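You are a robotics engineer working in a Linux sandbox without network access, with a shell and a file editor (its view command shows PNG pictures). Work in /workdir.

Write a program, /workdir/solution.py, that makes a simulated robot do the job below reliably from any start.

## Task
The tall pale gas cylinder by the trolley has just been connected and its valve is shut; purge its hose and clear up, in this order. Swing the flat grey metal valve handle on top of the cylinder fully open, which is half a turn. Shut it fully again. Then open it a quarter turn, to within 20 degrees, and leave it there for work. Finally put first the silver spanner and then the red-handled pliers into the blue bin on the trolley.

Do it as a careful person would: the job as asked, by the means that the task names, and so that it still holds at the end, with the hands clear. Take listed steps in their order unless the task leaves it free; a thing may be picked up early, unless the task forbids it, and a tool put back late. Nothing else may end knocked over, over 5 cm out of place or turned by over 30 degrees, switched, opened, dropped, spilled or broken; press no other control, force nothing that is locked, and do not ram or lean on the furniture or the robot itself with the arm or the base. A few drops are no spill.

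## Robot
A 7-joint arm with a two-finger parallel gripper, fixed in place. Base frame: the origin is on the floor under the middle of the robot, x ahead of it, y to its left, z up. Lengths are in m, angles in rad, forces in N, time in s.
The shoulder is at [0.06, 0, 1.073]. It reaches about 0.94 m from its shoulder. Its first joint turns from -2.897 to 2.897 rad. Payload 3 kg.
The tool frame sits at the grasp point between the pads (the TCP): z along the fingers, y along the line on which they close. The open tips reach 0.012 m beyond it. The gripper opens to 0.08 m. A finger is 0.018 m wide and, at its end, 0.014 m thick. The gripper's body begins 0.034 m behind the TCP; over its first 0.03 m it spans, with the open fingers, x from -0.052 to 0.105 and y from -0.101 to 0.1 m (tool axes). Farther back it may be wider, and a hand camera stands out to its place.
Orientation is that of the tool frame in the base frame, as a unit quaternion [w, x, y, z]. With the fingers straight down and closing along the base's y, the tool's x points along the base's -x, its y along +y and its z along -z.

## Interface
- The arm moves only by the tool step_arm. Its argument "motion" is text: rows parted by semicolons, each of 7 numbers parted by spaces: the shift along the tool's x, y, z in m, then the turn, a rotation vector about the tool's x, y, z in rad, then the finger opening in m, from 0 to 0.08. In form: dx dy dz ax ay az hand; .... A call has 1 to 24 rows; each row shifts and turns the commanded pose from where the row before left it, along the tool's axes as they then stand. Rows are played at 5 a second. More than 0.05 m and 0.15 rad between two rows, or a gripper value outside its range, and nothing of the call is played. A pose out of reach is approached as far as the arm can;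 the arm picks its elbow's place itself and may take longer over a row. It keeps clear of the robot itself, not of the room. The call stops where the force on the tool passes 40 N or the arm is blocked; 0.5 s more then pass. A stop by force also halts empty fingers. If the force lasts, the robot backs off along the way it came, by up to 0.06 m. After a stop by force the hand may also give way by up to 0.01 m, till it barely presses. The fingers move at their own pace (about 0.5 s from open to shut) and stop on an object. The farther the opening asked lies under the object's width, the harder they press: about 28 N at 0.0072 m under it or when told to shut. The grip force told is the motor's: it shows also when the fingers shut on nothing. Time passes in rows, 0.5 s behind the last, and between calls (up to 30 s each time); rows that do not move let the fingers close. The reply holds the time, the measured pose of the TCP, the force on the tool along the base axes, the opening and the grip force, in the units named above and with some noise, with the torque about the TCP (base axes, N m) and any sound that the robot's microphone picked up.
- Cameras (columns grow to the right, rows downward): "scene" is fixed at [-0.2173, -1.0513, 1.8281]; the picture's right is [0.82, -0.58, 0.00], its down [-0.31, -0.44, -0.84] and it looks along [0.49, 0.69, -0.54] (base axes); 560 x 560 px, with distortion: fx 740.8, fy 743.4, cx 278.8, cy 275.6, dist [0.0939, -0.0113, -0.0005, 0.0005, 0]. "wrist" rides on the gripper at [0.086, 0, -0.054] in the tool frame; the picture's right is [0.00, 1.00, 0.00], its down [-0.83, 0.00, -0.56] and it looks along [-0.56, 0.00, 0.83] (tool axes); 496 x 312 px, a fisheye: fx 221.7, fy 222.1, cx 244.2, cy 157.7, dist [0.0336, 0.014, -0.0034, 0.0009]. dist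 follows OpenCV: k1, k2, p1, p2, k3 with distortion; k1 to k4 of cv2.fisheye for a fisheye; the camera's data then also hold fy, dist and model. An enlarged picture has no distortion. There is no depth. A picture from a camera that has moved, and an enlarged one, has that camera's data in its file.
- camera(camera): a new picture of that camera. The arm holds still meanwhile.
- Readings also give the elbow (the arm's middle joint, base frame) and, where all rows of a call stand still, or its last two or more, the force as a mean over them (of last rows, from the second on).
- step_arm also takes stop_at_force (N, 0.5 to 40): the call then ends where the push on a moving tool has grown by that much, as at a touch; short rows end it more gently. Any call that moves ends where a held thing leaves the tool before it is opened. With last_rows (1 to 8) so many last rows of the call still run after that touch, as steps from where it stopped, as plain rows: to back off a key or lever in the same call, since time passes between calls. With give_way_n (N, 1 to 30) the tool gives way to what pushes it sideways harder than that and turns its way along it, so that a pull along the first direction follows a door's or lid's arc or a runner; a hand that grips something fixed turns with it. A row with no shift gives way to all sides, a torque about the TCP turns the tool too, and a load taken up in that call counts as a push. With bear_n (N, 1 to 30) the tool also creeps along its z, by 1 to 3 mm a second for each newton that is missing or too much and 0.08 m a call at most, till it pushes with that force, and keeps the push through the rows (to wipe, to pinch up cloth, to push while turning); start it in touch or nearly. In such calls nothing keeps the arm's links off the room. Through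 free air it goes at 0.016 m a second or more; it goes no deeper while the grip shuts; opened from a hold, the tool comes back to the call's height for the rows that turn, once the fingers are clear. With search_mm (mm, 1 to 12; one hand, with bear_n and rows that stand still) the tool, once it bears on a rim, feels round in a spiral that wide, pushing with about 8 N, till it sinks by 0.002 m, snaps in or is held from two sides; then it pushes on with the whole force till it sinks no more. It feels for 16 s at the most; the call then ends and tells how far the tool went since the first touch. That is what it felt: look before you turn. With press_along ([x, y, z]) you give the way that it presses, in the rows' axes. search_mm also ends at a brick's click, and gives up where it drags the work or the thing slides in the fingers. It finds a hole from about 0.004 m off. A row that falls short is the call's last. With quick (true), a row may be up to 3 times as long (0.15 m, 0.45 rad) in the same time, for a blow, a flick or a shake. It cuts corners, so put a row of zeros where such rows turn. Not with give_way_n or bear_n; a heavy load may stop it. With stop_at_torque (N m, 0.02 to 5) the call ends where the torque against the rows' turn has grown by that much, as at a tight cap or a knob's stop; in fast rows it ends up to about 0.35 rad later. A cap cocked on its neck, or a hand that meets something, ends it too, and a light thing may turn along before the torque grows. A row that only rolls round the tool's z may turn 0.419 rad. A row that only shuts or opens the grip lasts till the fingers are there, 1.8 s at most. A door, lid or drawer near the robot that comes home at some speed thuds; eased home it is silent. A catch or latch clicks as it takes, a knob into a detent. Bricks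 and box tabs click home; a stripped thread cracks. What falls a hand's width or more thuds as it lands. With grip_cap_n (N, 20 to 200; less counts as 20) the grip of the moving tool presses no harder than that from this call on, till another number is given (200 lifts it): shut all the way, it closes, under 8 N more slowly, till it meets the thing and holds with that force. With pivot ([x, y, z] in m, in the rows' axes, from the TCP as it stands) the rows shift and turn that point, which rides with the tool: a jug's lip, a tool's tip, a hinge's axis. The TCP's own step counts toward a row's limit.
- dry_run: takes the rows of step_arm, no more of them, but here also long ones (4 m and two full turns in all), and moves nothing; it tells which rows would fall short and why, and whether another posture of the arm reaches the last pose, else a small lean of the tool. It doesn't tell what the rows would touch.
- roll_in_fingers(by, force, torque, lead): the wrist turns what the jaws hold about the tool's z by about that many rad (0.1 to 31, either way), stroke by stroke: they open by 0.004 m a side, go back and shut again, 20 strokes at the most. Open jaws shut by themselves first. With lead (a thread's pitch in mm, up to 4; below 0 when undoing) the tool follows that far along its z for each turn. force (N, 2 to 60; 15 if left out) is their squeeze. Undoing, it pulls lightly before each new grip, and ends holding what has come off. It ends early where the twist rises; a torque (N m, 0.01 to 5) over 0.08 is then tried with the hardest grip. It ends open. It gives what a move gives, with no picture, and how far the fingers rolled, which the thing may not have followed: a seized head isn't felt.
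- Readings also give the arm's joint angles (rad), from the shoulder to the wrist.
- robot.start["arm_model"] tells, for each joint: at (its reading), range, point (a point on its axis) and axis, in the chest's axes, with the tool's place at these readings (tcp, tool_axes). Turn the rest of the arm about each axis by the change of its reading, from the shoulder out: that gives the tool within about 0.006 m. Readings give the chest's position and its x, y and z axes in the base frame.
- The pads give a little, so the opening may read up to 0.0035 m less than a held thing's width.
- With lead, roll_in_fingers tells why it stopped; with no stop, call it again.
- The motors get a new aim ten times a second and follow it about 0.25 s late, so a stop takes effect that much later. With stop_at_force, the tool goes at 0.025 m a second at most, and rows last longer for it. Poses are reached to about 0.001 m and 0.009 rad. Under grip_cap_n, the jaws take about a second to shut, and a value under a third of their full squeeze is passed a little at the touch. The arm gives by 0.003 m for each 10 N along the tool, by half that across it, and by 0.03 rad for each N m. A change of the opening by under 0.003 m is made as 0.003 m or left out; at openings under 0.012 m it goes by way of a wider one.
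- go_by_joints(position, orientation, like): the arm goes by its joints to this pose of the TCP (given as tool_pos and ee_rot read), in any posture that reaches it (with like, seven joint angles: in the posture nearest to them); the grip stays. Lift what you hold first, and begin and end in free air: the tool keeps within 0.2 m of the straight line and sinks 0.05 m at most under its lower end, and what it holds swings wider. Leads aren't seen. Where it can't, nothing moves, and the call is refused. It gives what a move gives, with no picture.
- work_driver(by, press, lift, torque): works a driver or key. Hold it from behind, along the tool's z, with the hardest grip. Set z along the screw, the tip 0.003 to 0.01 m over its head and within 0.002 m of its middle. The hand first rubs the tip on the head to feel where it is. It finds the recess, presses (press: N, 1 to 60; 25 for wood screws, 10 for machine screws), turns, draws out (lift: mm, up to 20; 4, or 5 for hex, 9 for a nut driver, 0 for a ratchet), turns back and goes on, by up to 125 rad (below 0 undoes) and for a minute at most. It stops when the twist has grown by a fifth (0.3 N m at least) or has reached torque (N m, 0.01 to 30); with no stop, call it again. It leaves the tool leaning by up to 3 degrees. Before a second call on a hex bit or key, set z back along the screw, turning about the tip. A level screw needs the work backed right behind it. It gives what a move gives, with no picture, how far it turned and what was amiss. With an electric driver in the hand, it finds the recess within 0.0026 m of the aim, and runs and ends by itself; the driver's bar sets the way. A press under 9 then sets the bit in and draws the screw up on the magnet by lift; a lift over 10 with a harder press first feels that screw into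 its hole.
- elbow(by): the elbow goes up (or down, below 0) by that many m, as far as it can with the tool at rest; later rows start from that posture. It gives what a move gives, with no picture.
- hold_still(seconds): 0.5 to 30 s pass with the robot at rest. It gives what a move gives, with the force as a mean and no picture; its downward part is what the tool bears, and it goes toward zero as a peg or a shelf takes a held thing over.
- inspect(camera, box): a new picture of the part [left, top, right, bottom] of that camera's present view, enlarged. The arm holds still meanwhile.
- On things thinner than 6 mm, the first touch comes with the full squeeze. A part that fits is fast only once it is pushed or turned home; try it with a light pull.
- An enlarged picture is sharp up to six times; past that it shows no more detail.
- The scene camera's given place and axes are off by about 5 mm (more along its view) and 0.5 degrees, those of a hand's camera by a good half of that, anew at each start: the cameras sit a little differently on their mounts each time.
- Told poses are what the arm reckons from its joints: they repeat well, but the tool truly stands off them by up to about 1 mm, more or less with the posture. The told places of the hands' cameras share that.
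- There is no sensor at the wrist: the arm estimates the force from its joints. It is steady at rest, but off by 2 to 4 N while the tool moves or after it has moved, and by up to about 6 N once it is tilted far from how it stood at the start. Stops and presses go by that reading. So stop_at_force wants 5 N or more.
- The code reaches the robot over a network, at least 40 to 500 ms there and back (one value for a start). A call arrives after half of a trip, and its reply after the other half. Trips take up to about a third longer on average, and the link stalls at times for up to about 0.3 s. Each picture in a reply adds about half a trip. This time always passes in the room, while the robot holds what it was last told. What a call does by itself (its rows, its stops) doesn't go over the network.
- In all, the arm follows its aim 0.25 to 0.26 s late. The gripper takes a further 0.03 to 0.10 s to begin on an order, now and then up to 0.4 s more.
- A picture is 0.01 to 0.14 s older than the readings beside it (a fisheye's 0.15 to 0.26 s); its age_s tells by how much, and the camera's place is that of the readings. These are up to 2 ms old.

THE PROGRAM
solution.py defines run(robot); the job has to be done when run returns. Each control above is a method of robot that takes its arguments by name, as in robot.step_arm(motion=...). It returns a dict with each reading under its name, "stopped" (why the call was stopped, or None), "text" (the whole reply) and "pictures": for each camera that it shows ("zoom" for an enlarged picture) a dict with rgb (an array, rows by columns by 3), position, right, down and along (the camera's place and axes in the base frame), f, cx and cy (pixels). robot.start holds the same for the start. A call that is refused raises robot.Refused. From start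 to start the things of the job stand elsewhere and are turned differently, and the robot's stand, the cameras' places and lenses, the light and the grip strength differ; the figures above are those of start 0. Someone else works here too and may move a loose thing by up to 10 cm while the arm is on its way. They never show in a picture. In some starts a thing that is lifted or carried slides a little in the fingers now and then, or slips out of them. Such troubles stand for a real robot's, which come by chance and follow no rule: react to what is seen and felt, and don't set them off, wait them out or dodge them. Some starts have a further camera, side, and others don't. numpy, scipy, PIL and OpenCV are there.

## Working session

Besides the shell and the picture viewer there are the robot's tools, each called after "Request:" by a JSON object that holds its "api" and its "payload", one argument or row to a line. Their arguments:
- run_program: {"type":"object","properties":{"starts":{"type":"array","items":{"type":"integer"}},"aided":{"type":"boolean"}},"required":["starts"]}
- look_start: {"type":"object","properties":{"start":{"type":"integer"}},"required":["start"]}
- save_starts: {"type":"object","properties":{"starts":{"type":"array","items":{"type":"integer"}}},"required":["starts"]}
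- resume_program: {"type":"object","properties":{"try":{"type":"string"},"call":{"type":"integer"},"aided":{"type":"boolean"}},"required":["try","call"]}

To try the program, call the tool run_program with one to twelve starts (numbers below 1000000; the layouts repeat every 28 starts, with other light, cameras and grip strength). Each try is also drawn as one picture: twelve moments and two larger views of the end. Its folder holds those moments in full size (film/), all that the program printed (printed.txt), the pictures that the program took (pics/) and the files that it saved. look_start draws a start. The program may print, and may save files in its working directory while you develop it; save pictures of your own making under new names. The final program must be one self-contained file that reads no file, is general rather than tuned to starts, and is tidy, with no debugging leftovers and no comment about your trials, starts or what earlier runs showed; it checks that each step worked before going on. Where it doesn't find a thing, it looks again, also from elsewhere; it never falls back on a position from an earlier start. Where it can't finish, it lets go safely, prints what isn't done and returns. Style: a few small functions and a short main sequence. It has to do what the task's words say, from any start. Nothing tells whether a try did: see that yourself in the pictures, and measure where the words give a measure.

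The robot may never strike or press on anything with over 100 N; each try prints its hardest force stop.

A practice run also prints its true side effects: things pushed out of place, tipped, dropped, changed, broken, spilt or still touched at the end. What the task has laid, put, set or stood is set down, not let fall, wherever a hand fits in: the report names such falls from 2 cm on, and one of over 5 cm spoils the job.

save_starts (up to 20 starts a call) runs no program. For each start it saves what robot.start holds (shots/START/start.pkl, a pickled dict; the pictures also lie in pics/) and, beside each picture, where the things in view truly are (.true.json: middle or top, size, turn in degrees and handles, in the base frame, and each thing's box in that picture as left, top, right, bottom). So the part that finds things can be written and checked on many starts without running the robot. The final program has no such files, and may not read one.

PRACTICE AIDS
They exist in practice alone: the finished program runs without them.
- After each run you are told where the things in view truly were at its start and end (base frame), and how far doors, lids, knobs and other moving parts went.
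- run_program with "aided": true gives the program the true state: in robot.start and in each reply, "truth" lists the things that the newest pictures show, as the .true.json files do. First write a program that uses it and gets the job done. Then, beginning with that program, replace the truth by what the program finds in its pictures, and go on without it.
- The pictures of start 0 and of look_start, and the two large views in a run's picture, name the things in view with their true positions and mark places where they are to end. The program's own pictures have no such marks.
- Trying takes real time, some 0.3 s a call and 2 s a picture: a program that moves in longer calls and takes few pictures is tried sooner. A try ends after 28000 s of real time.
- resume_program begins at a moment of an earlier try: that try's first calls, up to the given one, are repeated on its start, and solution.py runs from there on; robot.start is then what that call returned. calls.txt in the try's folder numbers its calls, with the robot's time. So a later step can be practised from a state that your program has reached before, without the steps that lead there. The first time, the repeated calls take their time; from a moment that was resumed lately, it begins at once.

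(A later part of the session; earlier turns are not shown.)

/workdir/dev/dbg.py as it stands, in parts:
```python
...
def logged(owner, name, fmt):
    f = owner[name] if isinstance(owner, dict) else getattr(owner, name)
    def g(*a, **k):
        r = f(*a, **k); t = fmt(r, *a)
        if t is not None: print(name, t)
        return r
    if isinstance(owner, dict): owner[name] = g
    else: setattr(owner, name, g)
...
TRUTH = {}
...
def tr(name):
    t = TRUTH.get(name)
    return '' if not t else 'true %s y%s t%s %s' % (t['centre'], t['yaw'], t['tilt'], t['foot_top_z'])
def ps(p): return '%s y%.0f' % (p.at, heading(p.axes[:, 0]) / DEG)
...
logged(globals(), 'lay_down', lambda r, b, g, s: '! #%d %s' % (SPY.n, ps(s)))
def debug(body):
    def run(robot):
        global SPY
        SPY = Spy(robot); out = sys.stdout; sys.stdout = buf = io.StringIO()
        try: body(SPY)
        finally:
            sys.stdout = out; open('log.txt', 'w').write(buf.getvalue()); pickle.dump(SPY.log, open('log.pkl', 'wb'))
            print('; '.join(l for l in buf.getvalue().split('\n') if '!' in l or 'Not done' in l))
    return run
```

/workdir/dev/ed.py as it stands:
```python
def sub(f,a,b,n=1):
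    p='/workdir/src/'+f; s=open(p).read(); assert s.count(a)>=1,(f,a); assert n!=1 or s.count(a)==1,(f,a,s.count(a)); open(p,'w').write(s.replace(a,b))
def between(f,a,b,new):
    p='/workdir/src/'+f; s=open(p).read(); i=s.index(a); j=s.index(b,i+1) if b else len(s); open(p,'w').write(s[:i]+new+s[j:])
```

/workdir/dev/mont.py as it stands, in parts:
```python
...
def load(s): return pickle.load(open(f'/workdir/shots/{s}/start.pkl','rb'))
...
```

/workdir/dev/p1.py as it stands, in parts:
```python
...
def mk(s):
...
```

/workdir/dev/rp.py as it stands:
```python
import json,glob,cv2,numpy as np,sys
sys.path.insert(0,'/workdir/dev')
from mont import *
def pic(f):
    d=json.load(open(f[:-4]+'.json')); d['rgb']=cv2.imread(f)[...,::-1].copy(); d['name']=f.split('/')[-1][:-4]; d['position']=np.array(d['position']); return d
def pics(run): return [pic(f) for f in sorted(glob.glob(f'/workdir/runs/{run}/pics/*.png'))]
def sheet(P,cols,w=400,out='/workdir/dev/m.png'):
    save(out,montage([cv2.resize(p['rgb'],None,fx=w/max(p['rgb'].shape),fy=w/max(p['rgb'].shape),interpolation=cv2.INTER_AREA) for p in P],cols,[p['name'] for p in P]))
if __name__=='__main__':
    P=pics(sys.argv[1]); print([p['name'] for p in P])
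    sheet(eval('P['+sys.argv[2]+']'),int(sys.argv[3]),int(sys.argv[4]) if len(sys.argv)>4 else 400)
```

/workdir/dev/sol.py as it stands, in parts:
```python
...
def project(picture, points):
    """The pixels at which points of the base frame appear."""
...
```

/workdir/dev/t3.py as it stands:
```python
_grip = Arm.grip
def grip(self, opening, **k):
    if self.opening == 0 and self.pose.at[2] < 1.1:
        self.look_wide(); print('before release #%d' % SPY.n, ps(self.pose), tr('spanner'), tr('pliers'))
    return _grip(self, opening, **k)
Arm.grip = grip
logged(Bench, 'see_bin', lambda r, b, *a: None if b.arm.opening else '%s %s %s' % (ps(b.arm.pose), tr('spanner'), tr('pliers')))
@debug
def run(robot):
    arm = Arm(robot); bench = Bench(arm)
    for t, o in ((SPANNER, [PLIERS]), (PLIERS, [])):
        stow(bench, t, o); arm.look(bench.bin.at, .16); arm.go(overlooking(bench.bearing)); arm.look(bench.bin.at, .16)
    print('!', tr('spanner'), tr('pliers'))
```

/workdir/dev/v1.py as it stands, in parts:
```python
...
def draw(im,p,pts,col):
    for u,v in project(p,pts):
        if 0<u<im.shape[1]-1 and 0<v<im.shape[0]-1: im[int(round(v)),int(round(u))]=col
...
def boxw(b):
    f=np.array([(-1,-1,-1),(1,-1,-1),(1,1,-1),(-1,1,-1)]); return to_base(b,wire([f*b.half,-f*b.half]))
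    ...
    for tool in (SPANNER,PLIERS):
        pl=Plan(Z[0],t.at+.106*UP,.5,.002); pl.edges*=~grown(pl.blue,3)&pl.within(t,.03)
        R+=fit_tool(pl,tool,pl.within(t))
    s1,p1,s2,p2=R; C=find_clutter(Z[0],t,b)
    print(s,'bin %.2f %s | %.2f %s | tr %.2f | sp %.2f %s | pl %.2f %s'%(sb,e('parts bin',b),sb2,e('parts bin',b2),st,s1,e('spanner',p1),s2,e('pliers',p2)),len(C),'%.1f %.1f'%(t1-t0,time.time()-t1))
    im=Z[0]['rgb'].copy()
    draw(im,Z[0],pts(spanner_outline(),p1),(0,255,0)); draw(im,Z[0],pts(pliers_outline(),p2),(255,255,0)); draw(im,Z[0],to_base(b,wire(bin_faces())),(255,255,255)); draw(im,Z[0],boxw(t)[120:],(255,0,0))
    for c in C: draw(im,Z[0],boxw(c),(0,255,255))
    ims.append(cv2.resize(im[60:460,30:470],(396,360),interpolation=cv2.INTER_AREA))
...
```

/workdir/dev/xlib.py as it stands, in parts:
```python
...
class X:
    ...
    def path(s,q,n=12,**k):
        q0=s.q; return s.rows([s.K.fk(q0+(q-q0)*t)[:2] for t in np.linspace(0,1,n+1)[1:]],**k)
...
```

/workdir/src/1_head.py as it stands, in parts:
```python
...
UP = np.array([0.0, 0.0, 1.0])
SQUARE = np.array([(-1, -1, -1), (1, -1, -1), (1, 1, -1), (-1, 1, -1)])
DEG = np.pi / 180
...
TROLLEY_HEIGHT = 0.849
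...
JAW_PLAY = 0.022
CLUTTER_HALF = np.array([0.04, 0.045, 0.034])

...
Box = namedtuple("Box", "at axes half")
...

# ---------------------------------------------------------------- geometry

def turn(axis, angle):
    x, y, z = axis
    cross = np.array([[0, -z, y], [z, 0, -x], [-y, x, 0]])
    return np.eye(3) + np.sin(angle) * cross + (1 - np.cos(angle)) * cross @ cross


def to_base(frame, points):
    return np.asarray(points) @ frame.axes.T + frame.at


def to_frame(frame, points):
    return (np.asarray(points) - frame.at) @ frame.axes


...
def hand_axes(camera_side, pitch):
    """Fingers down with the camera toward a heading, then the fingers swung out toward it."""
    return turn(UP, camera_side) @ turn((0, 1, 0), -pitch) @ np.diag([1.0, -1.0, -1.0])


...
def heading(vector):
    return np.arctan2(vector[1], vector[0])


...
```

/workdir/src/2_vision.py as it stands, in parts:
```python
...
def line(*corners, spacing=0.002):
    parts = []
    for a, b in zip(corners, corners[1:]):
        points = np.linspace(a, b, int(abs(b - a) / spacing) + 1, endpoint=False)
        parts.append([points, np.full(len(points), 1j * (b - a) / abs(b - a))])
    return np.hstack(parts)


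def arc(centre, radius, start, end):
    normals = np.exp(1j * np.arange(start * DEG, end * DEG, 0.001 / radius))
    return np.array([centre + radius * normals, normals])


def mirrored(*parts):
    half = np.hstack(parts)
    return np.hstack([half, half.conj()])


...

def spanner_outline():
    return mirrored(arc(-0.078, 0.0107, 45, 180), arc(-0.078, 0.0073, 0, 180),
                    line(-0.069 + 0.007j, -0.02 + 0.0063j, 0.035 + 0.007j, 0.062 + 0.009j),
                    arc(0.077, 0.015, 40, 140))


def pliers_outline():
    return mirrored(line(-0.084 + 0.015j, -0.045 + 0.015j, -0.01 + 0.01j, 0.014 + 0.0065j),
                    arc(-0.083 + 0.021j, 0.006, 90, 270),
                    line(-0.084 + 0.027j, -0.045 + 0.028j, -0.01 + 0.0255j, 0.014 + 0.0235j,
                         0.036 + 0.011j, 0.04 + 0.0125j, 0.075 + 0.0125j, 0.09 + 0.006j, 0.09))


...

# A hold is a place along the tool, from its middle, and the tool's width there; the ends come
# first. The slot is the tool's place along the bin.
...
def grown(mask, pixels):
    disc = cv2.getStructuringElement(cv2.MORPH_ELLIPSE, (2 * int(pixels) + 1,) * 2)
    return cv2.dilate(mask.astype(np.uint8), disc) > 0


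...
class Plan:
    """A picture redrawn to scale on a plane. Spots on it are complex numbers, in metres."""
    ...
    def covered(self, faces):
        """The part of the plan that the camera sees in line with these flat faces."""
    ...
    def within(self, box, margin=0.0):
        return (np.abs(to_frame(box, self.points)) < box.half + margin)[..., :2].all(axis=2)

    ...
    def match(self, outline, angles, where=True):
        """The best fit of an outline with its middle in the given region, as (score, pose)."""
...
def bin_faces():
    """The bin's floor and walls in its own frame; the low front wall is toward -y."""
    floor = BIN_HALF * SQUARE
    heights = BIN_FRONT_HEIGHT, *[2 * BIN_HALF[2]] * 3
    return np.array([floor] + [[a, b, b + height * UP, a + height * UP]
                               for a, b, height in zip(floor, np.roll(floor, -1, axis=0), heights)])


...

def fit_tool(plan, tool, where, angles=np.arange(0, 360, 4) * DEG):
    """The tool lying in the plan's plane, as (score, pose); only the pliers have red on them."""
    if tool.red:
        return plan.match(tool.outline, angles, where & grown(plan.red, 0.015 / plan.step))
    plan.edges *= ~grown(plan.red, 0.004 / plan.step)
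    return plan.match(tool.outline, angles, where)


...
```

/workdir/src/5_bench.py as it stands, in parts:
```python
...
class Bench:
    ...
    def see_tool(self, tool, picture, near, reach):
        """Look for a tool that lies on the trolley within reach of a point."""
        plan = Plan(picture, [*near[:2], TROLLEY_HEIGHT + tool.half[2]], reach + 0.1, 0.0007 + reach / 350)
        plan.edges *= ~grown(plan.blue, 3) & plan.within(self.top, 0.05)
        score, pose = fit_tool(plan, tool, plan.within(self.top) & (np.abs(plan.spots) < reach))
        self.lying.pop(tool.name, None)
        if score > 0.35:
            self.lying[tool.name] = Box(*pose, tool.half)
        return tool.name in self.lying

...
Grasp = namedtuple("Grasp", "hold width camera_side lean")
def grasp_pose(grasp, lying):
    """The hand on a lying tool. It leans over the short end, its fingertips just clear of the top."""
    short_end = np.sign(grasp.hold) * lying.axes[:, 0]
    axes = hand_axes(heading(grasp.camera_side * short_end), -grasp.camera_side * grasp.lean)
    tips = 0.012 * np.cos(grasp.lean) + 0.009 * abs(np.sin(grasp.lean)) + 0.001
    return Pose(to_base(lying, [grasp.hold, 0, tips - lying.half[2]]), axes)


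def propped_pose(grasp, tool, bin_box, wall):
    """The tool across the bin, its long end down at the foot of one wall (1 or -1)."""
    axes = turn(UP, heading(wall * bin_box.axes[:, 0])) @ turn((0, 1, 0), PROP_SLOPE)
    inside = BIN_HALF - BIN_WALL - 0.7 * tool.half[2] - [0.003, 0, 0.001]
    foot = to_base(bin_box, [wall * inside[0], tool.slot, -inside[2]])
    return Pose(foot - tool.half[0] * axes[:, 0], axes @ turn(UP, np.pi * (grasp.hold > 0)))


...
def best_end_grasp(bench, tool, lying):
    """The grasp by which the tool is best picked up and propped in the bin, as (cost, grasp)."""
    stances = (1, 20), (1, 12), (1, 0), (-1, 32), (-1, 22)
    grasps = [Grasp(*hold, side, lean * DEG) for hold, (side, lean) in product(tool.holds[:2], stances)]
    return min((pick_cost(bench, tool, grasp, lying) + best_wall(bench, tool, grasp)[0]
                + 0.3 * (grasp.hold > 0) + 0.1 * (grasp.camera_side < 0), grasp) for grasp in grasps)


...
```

View /workdir/dev/m.png

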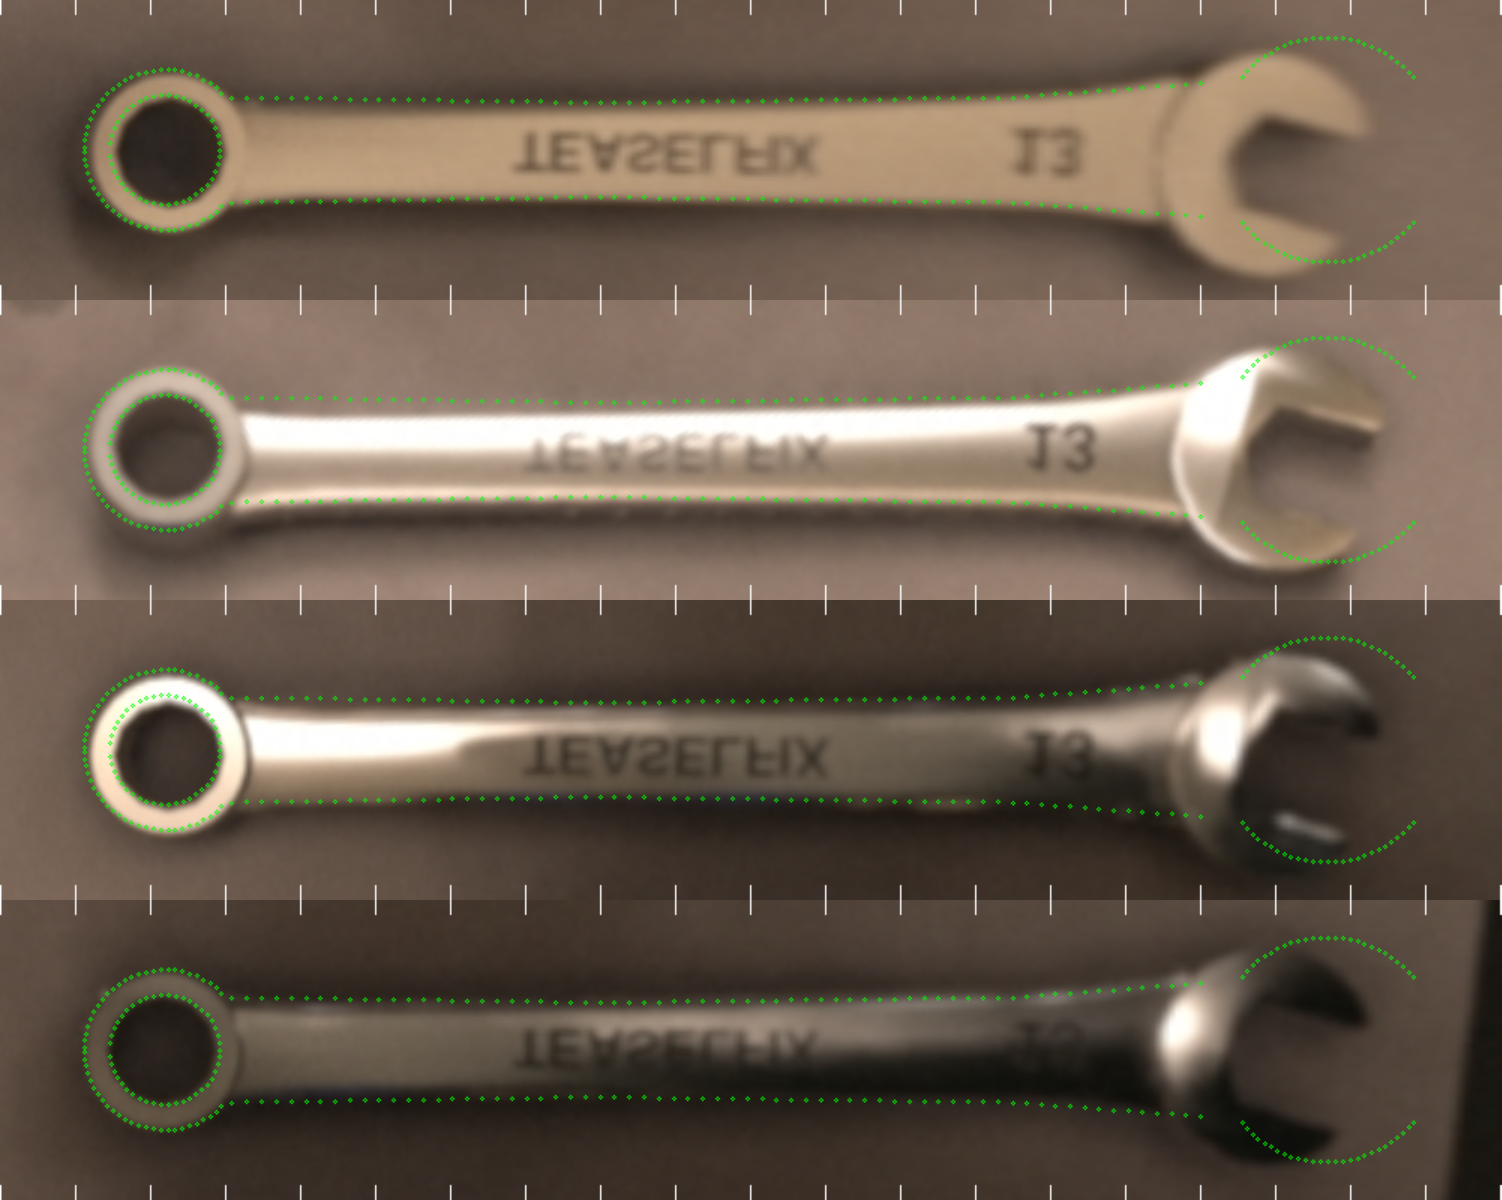

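```bash
cd /workdir && python3 - <<'E'
import sys; sys.path.insert(0,'dev')
from ed import *
between('2_vision.py','def spanner_outline','def pliers_outline','''def spanner_outline():
    shank = line(-0.068 + 0.0063j, -0.02 + 0.0058j, 0.035 + 0.0064j, 0.058 + 0.0088j)
    ring = arc(-0.0768, 0.0102, 0, 180), arc(-0.0768, 0.0069, 0, 180)
    mouth = line(0.085 - 0.002j, 0.072 - 0.005j, 0.067 + 0.0005j, 0.069 + 0.008j, 0.082 + 0.011j,
                 spacing=0.001)
    return np.hstack([mirrored(shank, *ring), arc(0.0725 + 0.002j, 0.0147, 50, 340), mouth])


''')
between('2_vision.py','def fit_tool',None,'''def fit_tool(plan, tool, where):
    """The tool lying in the plan's plane, either side up, as (score, pose)."""
    if tool.red:
        where = where & grown(plan.red, 0.015 / plan.step)
    else:
        plan.edges *= ~grown(plan.red, 0.004 / plan.step)
    score, pose = plan.match(tool.outline, np.arange(0, 360, 4) * DEG, where)
    ends = heading(pose.axes[:, 0] @ plan.frame.axes) + np.array([-2, 0, 2, 178, 180, 182]) * DEG
    return max((plan.match(outline, ends, where) for outline in (tool.outline, tool.outline.conj())),
               key=lambda fit: fit[0])


def find_clutter(picture, top, bin_box):
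    """Boxes round the bulky things beside the bin: dark like shadows, but with sharp edges."""
    upright = True
    for height in (0.25 * CLUTTER_HEIGHT, 0.75 * CLUTTER_HEIGHT):
        plan = Plan(picture, [*top.at[:2], TROLLEY_HEIGHT + height], 0.5, 0.003)
        free = plan.covered(to_base(top, [-SQUARE * (top.half - [0.02, 0.02, 0])]))
        free &= plan.seen & ~grown(plan.covered(to_base(bin_box, bin_faces())), 2)
        light = plan.rgb.mean(axis=2)
        dark = free & (plan.blue | (light < 0.62 * np.median(light[free])))
        dark = cv2.medianBlur(dark.astype(np.uint8), 11) > 0
        upright = upright & dark & (cv2.blur(free * np.abs(plan.edges), (15, 15)) > 0.36)
    boxes = []
    for contour in cv2.findContours(upright.astype(np.uint8), cv2.RETR_EXTERNAL, 1)[0]:
        (column, row), size, angle = cv2.minAreaRect(contour)
        if min(size) * plan.step > 0.02:
            at = np.append(plan.points[round(row), round(column), :2], TROLLEY_HEIGHT)
            half = np.append((np.array(size) / 2 + 1) * plan.step, CLUTTER_HEIGHT)
            boxes.append(Box(at, turn(UP, angle * DEG), half))
    return boxes
''')
sub('1_head.py','CLUTTER_HALF = np.array([0.04, 0.045, 0.034])','CLUTTER_HEIGHT = 0.067')
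s=open('dev/v1.py').read()
s=s.replace("pl.within(t,.03)","pl.within(t,-.012)").replace("draw(im,Z[0],boxw(c),(0,255,255))","draw(im,Z[0],boxw(Box(c.at+.033*UP,c.axes,c.half*[1,1,.5])),(0,255,255))").replace("len(C),","[np.round(c.half[:2]*2000).tolist() for c in C],").replace("'bin %.2f %s | %.2f %s | tr %.2f | sp","'sp").replace("sb,e('parts bin',b),sb2,e('parts bin',b2),st,","")
open('dev/v1.py','w').write(s)
E
dev/build.sh; cd dev; python3 v1.py
```

```text
2 sp 0.63 [0. 2.] -0 | pl 0.65 [-1.  6.] -1 [[80.0, 85.0]] 1.5 5.9
13 sp 0.54 [-6.  4.] -1 | pl 0.54 [-1.  7.] 1 [[97.0, 87.0]] 1.4 5.7
23 sp 0.63 [-1. -2.] -1 | pl 0.69 [0. 0.] -0 [[75.0, 81.0]] 1.4 5.2
25 sp 0.50 [2. 0.] -1 | pl 0.69 [-1. -1.] 0 [[77.0, 52.0]] 1.3 5.1
4 sp 0.57 [ 5. -1.] 0 | pl 0.63 [ 2. -1.] -1 [[60.0, 72.0]] 1.3 5.2
28 sp 0.50 [ -5. -13.] 1 | pl 0.72 [-10. -11.] 1 [[81.0, 95.0]] 1.2 5.1
29 sp 0.38 [-0.  6.] 177 | pl 0.59 [2. 3.] 0 [[75.0, 81.0]] 1.3 5.3
31 sp 0.61 [-2. -4.] -1 | pl 0.54 [ 2. -1.] -0 [[89.0, 80.0]] 1.3 5.1
33 sp 0.37 [9. 1.] -1 | pl 0.59 [12.  2.] -3 [[76.0, 72.0]] 1.3 5.3
34 sp 0.55 [-3. -4.] -1 | pl 0.65 [ 0. -1.] -0 [[75.0, 78.0]] 1.4 5.6
35 sp 0.61 [5. 5.] -1 | pl 0.64 [ 5. 11.] -1 [[78.0, 74.0]] 1.4 5.6
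36 sp 0.43 [-6. -4.] -1 | pl 0.63 [ 2. -2.] -0 [[92.0, 89.0]] 1.4 5.6
37 sp 0.53 [-4.  0.] -1 | pl 0.55 [ 1. -2.] 0 [[85.0, 85.0]] 1.3 5.3
38 sp 0.46 [-5. -4.] -2 | pl 0.67 [ 1. -5.] -1 [[74.0, 74.0]] 1.3 5.3
39 sp 0.54 [-5. -3.] -1 | pl 0.67 [-2.  1.] -2 [[96.0, 79.0]] 1.4 5.3
40 sp 0.39 [1. 3.] -0 | pl 0.67 [-2.  2.] 1 [[72.0, 74.0]] 1.3 5.1
42 sp 0.58 [-0. -3.] 1 | pl 0.74 [ 0. -4.] -0 [[89.0, 88.0]] 1.2 5.4
```

```bash
cd /workdir && python3 - <<'E'
import sys; sys.path.insert(0,'dev')
from ed import *
between('2_vision.py','def find_clutter',None,'''def find_clutter(picture, top, bin_box):
    """Boxes round the bulky things beside the bin: dark like shadows, but with sharp edges."""
    plan = Plan(picture, [*top.at[:2], TROLLEY_HEIGHT + CLUTTER_HALF[2]], 0.5, 0.004)
    free = plan.covered(to_base(top, [-SQUARE * (top.half - [0.02, 0.02, 0])]))
    free &= plan.seen & ~grown(plan.covered(to_base(bin_box, bin_faces())), 2)
    light = plan.rgb.mean(axis=2)
    dark = free & (plan.blue | (light < 0.62 * np.median(light[free])))
    bulky = cv2.blur(1.0 * dark, (9, 9)) > 0.7
    sharp = cv2.blur(free * np.abs(plan.edges), (15, 15)) > 0.45
    middles = cv2.connectedComponentsWithStats(grown(bulky & sharp, 3).astype(np.uint8))[3][1:]
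    return [Box(plan.points[round(row), round(column)], top.axes, CLUTTER_HALF)
            for column, row in middles]
''')
sub('1_head.py','CLUTTER_HEIGHT = 0.067','CLUTTER_HALF = np.array([0.034, 0.034, 0.034])')
between('2_vision.py','# A hold is','# ------','''# A hold is a place along the tool, from its middle, and the tool's width there; the first one
# serves for the bin. The slot is the tool's place along the bin.
Tool = namedtuple("Tool", "name outline red half slot holds")
SPANNER = Tool("spanner", spanner_outline(), False, np.array([0.087, 0.015, 0.004]), -0.058,
               [(-0.052, 0.012), (-0.026, 0.012), (0.0, 0.0125), (0.024, 0.0135)])
PLIERS = Tool("pliers", pliers_outline(), True, np.array([0.088, 0.028, 0.008]), 0.033,
              [(-0.053, 0.0545), (-0.025, 0.053), (0.0, 0.049), (0.054, 0.024)])


''')
sub('5_bench.py','''    short_end = np.sign(grasp.hold) * lying.axes[:, 0]
    axes = hand_axes(heading(grasp.camera_side * short_end), -grasp.camera_side * grasp.lean)
''','''    axes = hand_axes(heading(-grasp.camera_side * lying.axes[:, 0]), -grasp.camera_side * grasp.lean)
''')
sub('5_bench.py','axes @ turn(UP, np.pi * (grasp.hold > 0)))','axes)')
sub('5_bench.py','''[Grasp(*hold, side, lean * DEG) for hold, (side, lean) in product(tool.holds[:2], stances)]''','''[Grasp(*tool.holds[0], side, lean * DEG) for side, lean in stances]''')
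sub('5_bench.py','+ 0.3 * (grasp.hold > 0) ','')
sub('5_bench.py','''        plan.edges *= ~grown(plan.blue, 3) & plan.within(self.top, 0.05)
''','''        brink = plan.within(self.top, 0.012) & ~plan.within(self.top, -0.012)
        plan.edges *= plan.within(self.top, 0.05) & ~grown(plan.blue, 3) & ~(brink & (reach > 0.2))
''')
s=open('dev/v1.py').read()
s=s.replace("pl.within(t,-.012)","pl.within(t,.05)&~(pl.within(t,.012)&~pl.within(t,-.012))").replace("boxw(Box(c.at+.033*UP,c.axes,c.half*[1,1,.5]))","boxw(c)").replace("np.round(c.half[:2]*2000)","np.round(abs(to_frame(t,c.at)[:2])*1000)")
open('dev/v1.py','w').write(s)
s=open('dev/dbg.py').read()
s=s.replace("def debug(","""def _dump(r, b, tool, picture, near, reach):
    if TRUTH: pickle.dump((tool.name, picture, near, reach, tuple(b.top), dict(TRUTH)), open('see_%03d_%s.pkl' % (SPY.n, tool.name), 'wb'))
logged(Bench, 'see_tool', _dump)
def debug(""")
open('dev/dbg.py','w').write(s)
s=open('dev/t3.py').read()
s=s.replace("logged(Bench, 'see_bin', lambda r, b, *a: None if b.arm.opening else '%s %s %s' % (ps(b.arm.pose), tr('spanner'), tr('pliers')))","""def inhand(b):
    t = max((TRUTH[n] for n in ('spanner', 'pliers')), key=lambda t: t['centre'][2])
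    return '! grip %.0f tilt %s dist %.3f' % (SPY.log[-2][2]['grasp_force'], t['tilt'], np.linalg.norm(to_frame(b.arm.pose, t['centre'])[::2]))
logged(Bench, 'see_bin', lambda r, b, *a: None if b.arm.opening else inhand(b))""")
open('dev/t3.py','w').write(s)
E
dev/build.sh dev/dbg.py dev/t3.py; cd dev; python3 v1.py; python3 - <<'E'
from p1 import *
B,W=mk(18); print(to_frame(B.top,[.626,.23,.88])*1000)
E
```

```text
2 sp 0.63 [0. 2.] -0 | pl 0.65 [-1.  6.] -1 [[64.0, 218.0]] 1.4 5.5
13 sp 0.54 [-6.  4.] -1 | pl 0.54 [-1.  7.] 1 [[51.0, 232.0]] 1.4 5.2
23 sp 0.63 [-1. -2.] -1 | pl 0.69 [0. 0.] -0 [[66.0, 212.0]] 1.4 5.8
25 sp 0.50 [2. 0.] -1 | pl 0.69 [-1. -1.] 0 [[76.0, 212.0]] 1.5 5.5
4 sp 0.57 [ 5. -1.] 0 | pl 0.63 [ 2. -1.] -1 [[72.0, 212.0]] 1.3 5.1
28 sp 0.50 [ -5. -13.] 1 | pl 0.72 [-10. -11.] 1 [[68.0, 220.0]] 1.2 5.0
29 sp 0.38 [-0.  6.] 177 | pl 0.59 [2. 3.] 0 [[64.0, 212.0]] 1.3 5.9
31 sp 0.61 [-2. -4.] -1 | pl 0.59 [ 2. -2.] 0 [[66.0, 215.0]] 1.5 5.8
33 sp 0.37 [8. 1.] -1 | pl 0.59 [12.  2.] -3 [[60.0, 206.0]] 1.3 5.4
34 sp 0.55 [-3. -4.] -1 | pl 0.65 [ 0. -1.] -0 [[64.0, 212.0]] 1.4 6.0
35 sp 0.61 [5. 5.] -1 | pl 0.64 [ 5. 11.] -1 [[65.0, 212.0]] 1.5 5.8
36 sp 0.43 [-6. -4.] -1 | pl 0.63 [ 2. -2.] -0 [[46.0, 237.0]] 1.3 5.4
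37 sp 0.53 [-4.  0.] -1 | pl 0.55 [ 1. -2.] 0 [[63.0, 220.0]] 1.4 5.4
38 sp 0.46 [-5. -4.] -2 | pl 0.67 [ 1. -5.] -1 [[66.0, 212.0]] 1.3 5.1
39 sp 0.54 [-5. -3.] -1 | pl 0.67 [-2.  1.] -2 [[58.0, 215.0], [202.0, 251.0]] 1.3 5.5
40 sp 0.41 [-1. -1.] -4 | pl 0.67 [-2.  2.] 1 [[64.0, 209.0]] 1.4 5.8
42 sp 0.58 [-0. -3.] 1 | pl 0.74 [ 0. -4.] -0 [[55.0, 223.0]] 1.4 5.5
[  85.1  -215.23  131.  ]
```

Request:
{"api": "run_program", "payload": {
  "starts": [18,0,1,3,4,7],
  "aided": true
}}

```text
start 18: the program ran to its end; ended at 215 s after 106 calls; force stops 0; side effects: none; picture: runs/014_start18/film.png
truly, at the start (base frame, m): gas cylinder valve middle [0.703, -0.42, 1.391], turned to 0.0 degrees (shut 0.0, open 180.0); spanner middle [0.591, 0.187, 0.853], turned -52.0 degrees; parts bin middle [0.285, 0.383, 0.911], turned -155.0 degrees; pliers middle [0.474, 0.115, 0.857], turned -39.0 degrees
truly, at the end (base frame, m): gas cylinder valve middle [0.703, -0.42, 1.391], turned to 0.0 degrees (shut 0.0, open 180.0); spanner middle [0.258, 0.439, 0.909], turned 27.0 degrees; parts bin middle [0.285, 0.382, 0.911], turned -155.0 degrees; pliers middle [0.3, 0.345, 0.909], turned 26.0 degrees
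truly, parts that move: gas cylinder valve turns from 0 (shut) to 180 (open) degrees: 0 at the start, 0 to 0 on the way, 0 at the end
pick_up ! #23 spanner (0.024 1 -20) False w0.0355; pick_up ! #48 spanner (-0.052 1 20) True w0.0118; see_bin ! grip 34 tilt 45 dist 0.051; prop_in_bin ! #60 spanner True; pick_up ! #88 pliers (-0.053 1 12) True w0.0542; see_bin ! grip 34 tilt 43 dist 0.051; prop_in_bin ! #100 pliers True; ! true [0.258, 0.439, 0.909] y27.0 t40 [0.849, 0.969] true [0.3, 0.345, 0.909] y26.0 t37 [0.85, 0.968]

start 0: the program ran to its end; ended at 219 s after 106 calls; force stops 0; side effects: none; picture: runs/014_start0/film.png
truly, at the start (base frame, m): gas cylinder valve middle [0.15, -0.744, 1.391], turned to 0.0 degrees (shut 0.0, open 180.0); spanner middle [0.549, -0.26, 0.853], turned 29.0 degrees; parts bin middle [0.403, 0.156, 0.911], turned -40.0 degrees; pliers middle [0.37, -0.274, 0.857], turned -107.0 degrees
truly, at the end (base frame, m): gas cylinder valve middle [0.15, -0.744, 1.391], turned to 0.0 degrees (shut 0.0, open 180.0); spanner middle [0.366, 0.114, 0.909], turned -39.0 degrees; parts bin middle [0.403, 0.156, 0.911], turned -40.0 degrees; pliers middle [0.414, 0.172, 0.909], turned -39.0 degrees
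truly, parts that move: gas cylinder valve turns from 0 (shut) to 180 (open) degrees: 0 at the start, 0 to 0 on the way, 0 at the end
pick_up ! #23 spanner (-0.052 1 0) False w0.0799; pick_up ! #48 spanner (-0.052 1 12) True w0.0122; see_bin ! grip 28 tilt 45 dist 0.052; prop_in_bin ! #60 spanner True; pick_up ! #88 pliers (-0.053 1 12) True w0.0544; see_bin ! grip 28 tilt 43 dist 0.054; prop_in_bin ! #100 pliers True; ! true [0.366, 0.114, 0.909] y-39.0 t40 [0.849, 0.969] true [0.414, 0.172, 0.909] y-39.0 t38 [0.849, 0.97]

start 1: the program crashed; ended at 237 s after 90 calls; force stops 0; side effects: none; picture: runs/014_start1/film.png
truly, at the start (base frame, m): gas cylinder valve middle [0.1, -0.844, 1.391], turned to 0.0 degrees (shut 0.0, open 180.0); spanner middle [0.574, -0.401, 0.853], turned -59.0 degrees; parts bin middle [0.536, -0.096, 0.911], turned -4.0 degrees; pliers middle [0.386, -0.329, 0.857], turned -58.0 degrees
truly, at the end (base frame, m): gas cylinder valve middle [0.1, -0.844, 1.391], turned to 0.0 degrees (shut 0.0, open 180.0); spanner middle [0.564, -0.161, 0.924], turned 173.0 degrees; parts bin middle [0.536, -0.096, 0.911], turned -4.0 degrees; pliers middle [0.386, -0.329, 0.857], turned -58.0 degrees
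truly, parts that move: gas cylinder valve turns from 0 (shut) to 180 (open) degrees: 0 at the start, 0 to 0 on the way, 0 at the end
pick_up ! #27 spanner (-0.052 -1 32) True w0.0119; see_bin ! grip 37 tilt 44 dist 0.055; prop_in_bin ! #37 spanner False
Traceback (most recent call last):
  File "solution.py", line 937, in run
    try: body(SPY)
         ~~~~^^^^^
  File "solution.py", line 956, in run
    stow(bench, t, o); arm.look(bench.bin.at, .16); arm.go(overlooking(bench.bearing)); arm.look(bench.bin.at, .16)
    ~~~~^^^^^^^^^^^^^
  File "solution.py", line 890, in stow
    raise Failed(f"the {tool.name} can't be got into the bin")
<run_path>.Failed: the spanner can't be got into the bin

start 3: the program crashed; ended at 0 s after 2 calls; force stops 0; side effects: none; picture: runs/014_start3/film.png
truly, at the start (base frame, m): gas cylinder valve middle [0.794, 0.1, 1.391], turned to 0.0 degrees (shut 0.0, open 180.0); spanner middle [0.306, 0.463, 0.853], turned 173.0 degrees; parts bin middle [0.083, 0.692, 0.911], turned 62.0 degrees; pliers middle [0.045, 0.319, 0.857], turned 50.0 degrees
truly, at the end (base frame, m): gas cylinder valve middle [0.794, 0.1, 1.391], turned to 0.0 degrees (shut 0.0, open 180.0); spanner middle [0.306, 0.463, 0.853], turned 173.0 degrees; parts bin middle [0.083, 0.692, 0.911], turned 62.0 degrees; pliers middle [0.045, 0.319, 0.857], turned 50.0 degrees
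truly, parts that move: gas cylinder valve turns from 0 (shut) to 180 (open) degrees: 0 at the start, 0 to 0 on the way, 0 at the end
ay there; nothing moved; !REFUSED 2 go_by_joints it found no way there; nothing moved
Traceback (most recent call last):
  File "solution.py", line 483, in go
    done = self._go(joints)
  File "solution.py", line 492, in _go
    return self._read(self.robot.go_by_joints(
                      ~~~~~~~~~~~~~~~~~~~~~~~^
  File "solution.py", line 909, in f
    try: r = getattr(s.r, k)(**kw)
             ~~~~~~~~~~~~~~~^^^^^^
Refused: it found no way there; nothing moved

During handling of the above exception, another exception occurred:

Traceback (most recent call last):
  File "solution.py", line 937, in run
    try: body(SPY)
         ~~~~^^^^^
  File "solution.py", line 954, in run
    arm = Arm(robot); bench = Bench(arm)
                              ~~~~~^^^^^
  File "solution.py", line 635, in __init__
    arm.go(overlooking(np.clip(first + aside * DEG, -MAST_BEARING, MAST_BEARING)))
    ~~~~~~^^^^^^^^^^^^^^^^^^^^^^^^^^^^^^^^^^^^^^^^^^^^^^^^^^^^^^^^^^^^^^^^^^^^^^^^
  File "solution.py", line 485, in go
    done = self._go((self.joints + joints) / 2) and self._go(joints)
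           ~~~~~~~~^^^^^^^^^^^^^^^^^^^^^^^^^^^^
  File "solution.py", line 492, in _go
    return self._read(self.robot.go_by_joints(
                      ~~~~~~~~~~~~~~~~~~~~~~~^
  File "solution.py", line 909, in f
    try: r = getattr(s.r, k)(**kw)
             ~~~~~~~~~~~~~~~^^^^^^
Refused: it found no way there; nothing moved

start 4: the program crashed; ended at 112 s after 50 calls; force stops 0; side effects: none; picture: runs/014_start4/film.png
truly, at the start (base frame, m): gas cylinder valve middle [0.894, 0.25, 1.391], turned to 0.0 degrees (shut 0.0, open 180.0); spanner middle [0.42, 0.49, 0.853], turned -143.0 degrees; parts bin middle [0.19, 0.572, 0.911], turned 64.0 degrees; pliers middle [0.349, 0.356, 0.857], turned -180.0 degrees
truly, at the end (base frame, m): gas cylinder valve middle [0.894, 0.25, 1.391], turned to 0.0 degrees (shut 0.0, open 180.0); spanner middle [-0.042, 0.402, 0.853], turned 46.0 degrees; parts bin middle [0.19, 0.572, 0.911], turned 64.0 degrees; pliers middle [0.349, 0.356, 0.857], turned 180.0 degrees; tape measure middle [0.38, 0.599, 0.882], turned 180.0 degrees
truly, parts that move: gas cylinder valve turns from 0 (shut) to 180 (open) degrees: 0 at the start, 0 to 0 on the way, 0 at the end
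^
        position=pose.at.tolist(), orientation=quaternion.tolist(),
        ^^^^^^^^^^^^^^^^^^^^^^^^^^^^^^^^^^^^^^^^^^^^^^^^^^^^^^^^^^^
        like=[float(angle) for angle in joints]))
        ^^^^^^^^^^^^^^^^^^^^^^^^^^^^^^^^^^^^^^^^
  File "solution.py", line 909, in f
    try: r = getattr(s.r, k)(**kw)
             ~~~~~~~~~~~~~~~^^^^^^
           ~~~~~~~~~~~~^^
Refused: it found no way there; nothing moved

During handling of the above exception, another exception occurred:

Traceback (most recent call last):
  File "solution.py", line 937, in run
    try: body(SPY)
         ~~~~^^^^^
  File "solution.py", line 956, in run
    stow(bench, t, o); arm.look(bench.bin.at, .16); arm.go(overlooking(bench.bearing)); arm.look(bench.bin.at, .16)
    ~~~~^^^^^^^^^^^^^
  File "solution.py", line 880, in stow
    done = pick_up(bench, tool, grasp) and prop_in_bin(bench, tool, grasp)
           ~~~~~~~^^^^^^^^^^^^^^^^^^^^
  File "solution.py", line 897, in g
    r = f(*a, **k); t = fmt(r, *a)
  File "solution.py", line 820, in pick_up
    bench.travel(shifted(pose, CARRY_HEIGHT * UP))
    ~~~~~~~~~~~~^^^^^^^^^^^^^^^^^^^^^^^^^^^^^^^^^^
  File "solution.py", line 700, in travel
    arm.go(joints)
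    ~~~~~~^^^^^^^^
  File "solution.py", line 485, in go
    done = self._go((self.joints + joints) / 2) and self._go(joints)
                                                    ~~~~~~~~^^^^^^^^
  File "solution.py", line 492, in _go
    return self._read(self.robot.go_by_joints(
                      ~~~~~~~~~~~~~~~~~~~~~~~^
  File "solution.py", line 909, in f
    try: r = getattr(s.r, k)(**kw)
             ~~~~~~~~~~~~~~~^^^^^^
Refused: it found no way there; nothing moved

start 7: the program ran to its end; ended at 242 s after 116 calls; force stops 0; side effects: none; picture: runs/014_start7/film.png
truly, at the start (base frame, m): gas cylinder valve middle [0.632, -0.42, 1.391], turned to 0.0 degrees (shut 0.0, open 180.0); spanner middle [0.406, 0.131, 0.853], turned -80.0 degrees; parts bin middle [0.306, 0.457, 0.911], turned 14.0 degrees; pliers middle [0.484, 0.231, 0.857], turned 156.0 degrees
truly, at the end (base frame, m): gas cylinder valve middle [0.632, -0.42, 1.391], turned to 0.0 degrees (shut 0.0, open 180.0); spanner middle [0.313, 0.402, 0.909], turned -168.0 degrees; parts bin middle [0.302, 0.455, 0.911], turned 12.0 degrees; pliers middle [0.308, 0.5, 0.92], turned -167.0 degrees
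truly, parts that move: gas cylinder valve turns from 0 (shut) to 180 (open) degrees: 0 at the start, 0 to 0 on the way, 0 at the end
pick_up ! #27 spanner (-0.052 -1 32) True w0.0122; see_bin ! grip 38 tilt 64 dist 0.062; prop_in_bin ! #39 spanner True; pick_up ! #66 pliers (0.000 -1 0) True w0.0486; lay_down ! #75 [0.549 0.492 0.857] y135; pick_up ! #98 pliers (-0.053 1 12) True w0.0541; see_bin ! grip 38 tilt 43 dist 0.035; prop_in_bin ! #110 pliers True; ! true [0.313, 0.402, 0.909] y-168.0 t38 [0.851, 0.967] true [0.308, 0.5, 0.92] y-167.0 t48 [0.85, 0.99]
```

```bash
cd /workdir && cut -c1-170 runs/014_start18/log.txt | sed -n 3,16p; tail -9 runs/014_start4/log.txt | cut -c1-170; tail -32 runs/014_start1/log.txt | grep -v 'pliers 0\|fit_bin'| cut -c1-120 | head; cd dev; python3 - <<'E'
from rp import *
from sol import *
ims=[]
for s in range(40):
    for c,p in load(s)['pictures'].items():
        if c=='wrist': continue
        u=project(p,[[-.15,.2,1.6],[-.15,.2,.8]])
        if (u>30).all() and (u<np.array(p['rgb'].shape[1::-1])-10).all(): p['name']=f'{s}{c}'; ims.append(p)
print([p['name'] for p in ims])
sheet(ims[:6]+pics('014_start1')[-8:-6],4,480)
E
```

```text
find_clutter [array([0.619, 0.235, 0.883])]
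fit_tool #6 spanner 0.41 [0.59  0.188 0.853] y-52 true [0.591, 0.187, 0.853] y-52.0 t1 [0.847, 0.858]
fit_tool #8 spanner 0.51 [0.591 0.189 0.853] y-53 true [0.591, 0.187, 0.853] y-52.0 t1 [0.847, 0.858]
fit_tool #8 pliers 0.65 [0.48  0.123 0.857] y-37 true [0.474, 0.115, 0.857] y-39.0 t1 [0.847, 0.866]
fit_tool #10 pliers 0.66 [0.478 0.125 0.857] y-37 true [0.474, 0.115, 0.857] y-39.0 t1 [0.847, 0.866]
fit_tool #17 spanner 0.54 [0.59  0.187 0.853] y-53 true [0.591, 0.187, 0.853] y-52.0 t1 [0.847, 0.858]
fit_tool #20 spanner 0.56 [0.59  0.187 0.853] y-53 true [0.591, 0.187, 0.853] y-52.0 t1 [0.847, 0.858]
stop 22 stopped in row 3: the force on the tool changed by as much as was aske [0.605, 0.1685, 0.915] [-1.8, -0.1, 3.3]
stop 23 stopped in row 4: the force on the tool changed by as much as was aske [0.6052, 0.1684, 0.9151] [-1.1, -0.9, 1.9]
pick_up ! #23 spanner (0.024 1 -20) False w0.0355
fit_bin #27 0.95 [0.283 0.385 0.911] y-155 true [0.285, 0.383, 0.911] y-155.0 t0 [0.849, 0.974]
find_clutter [array([0.619, 0.232, 0.883])]
fit_tool #27 spanner 0.42 [0.588 0.196 0.853] y132 true [0.591, 0.187, 0.853] y-52.0 t1 [0.847, 0.858]
fit_tool #29 spanner 0.44 [0.588 0.191 0.853] y-53 true [0.591, 0.187, 0.853] y-52.0 t1 [0.847, 0.858]
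lay_down ! #36 [-0.048  0.394  0.853] y45
fit_bin #40 0.94 [0.195 0.57  0.911] y63 true [0.19, 0.572, 0.911] y64.0 t0 [0.849, 0.974]
find_clutter [array([0.382, 0.589, 0.883])]
fit_tool #40 spanner 0.60 [-0.037  0.396  0.853] y45 true [-0.042, 0.402, 0.853] y46.0 t1 [0.847, 0.858]
fit_tool #42 spanner 0.75 [-0.038  0.397  0.853] y45 true [-0.042, 0.402, 0.853] y46.0 t1 [0.847, 0.858]
fit_tool #42 pliers 0.63 [0.35  0.345 0.857] y179 true [0.349, 0.356, 0.857] y180.0 t1 [0.847, 0.866]
fit_tool #44 pliers 0.69 [0.352 0.345 0.857] y-180 true [0.349, 0.356, 0.857] y180.0 t1 [0.847, 0.866]
!REFUSED 48 go_by_joints it found no way there; nothing moved
!REFUSED 50 go_by_joints it found no way there; nothing moved
fit_tool #47 spanner 0.37 [ 0.477 -0.314  0.853] y21 true [0.564, -0.161, 0.924] y173.0 t54 [0.851, 0.997]
fit_tool #49 spanner 0.24 [ 0.476 -0.313  0.853] y21 true [0.564, -0.161, 0.924] y173.0 t54 [0.851, 0.997]
fit_tool #53 spanner 0.30 [0.503 0.101 0.853] y-173 true [0.564, -0.161, 0.924] y173.0 t54 [0.851, 0.997]
fit_tool #59 spanner 0.28 [ 0.766 -0.473  0.853] y171 true [0.564, -0.161, 0.924] y173.0 t54 [0.851, 0.997]
fit_tool #65 spanner 0.28 [ 0.423 -0.312  0.853] y-81 true [0.564, -0.161, 0.924] y173.0 t54 [0.851, 0.997]
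find_clutter [array([ 0.677, -0.337,  0.883])]
fit_tool #70 spanner 0.28 [ 0.386 -0.318  0.853] y-60 true [0.564, -0.161, 0.924] y173.0 t54 [0.851, 0.997]
fit_tool #76 spanner 0.37 [ 0.477 -0.315  0.853] y21 true [0.564, -0.161, 0.924] y173.0 t54 [0.851, 0.997]
fit_tool #78 spanner 0.24 [ 0.477 -0.314  0.853] y21 true [0.564, -0.161, 0.924] y173.0 t54 [0.851, 0.997]
fit_tool #82 spanner 0.31 [0.5   0.102 0.853] y-173 true [0.564, -0.161, 0.924] y173.0 t54 [0.851, 0.997]
['2side', '3scene', '7side', '10side', '12side', '14scene', '19side', '23scene', '28side', '30scene', '31side', '34side', '35scene', '36scene', '37scene', '38side']
```

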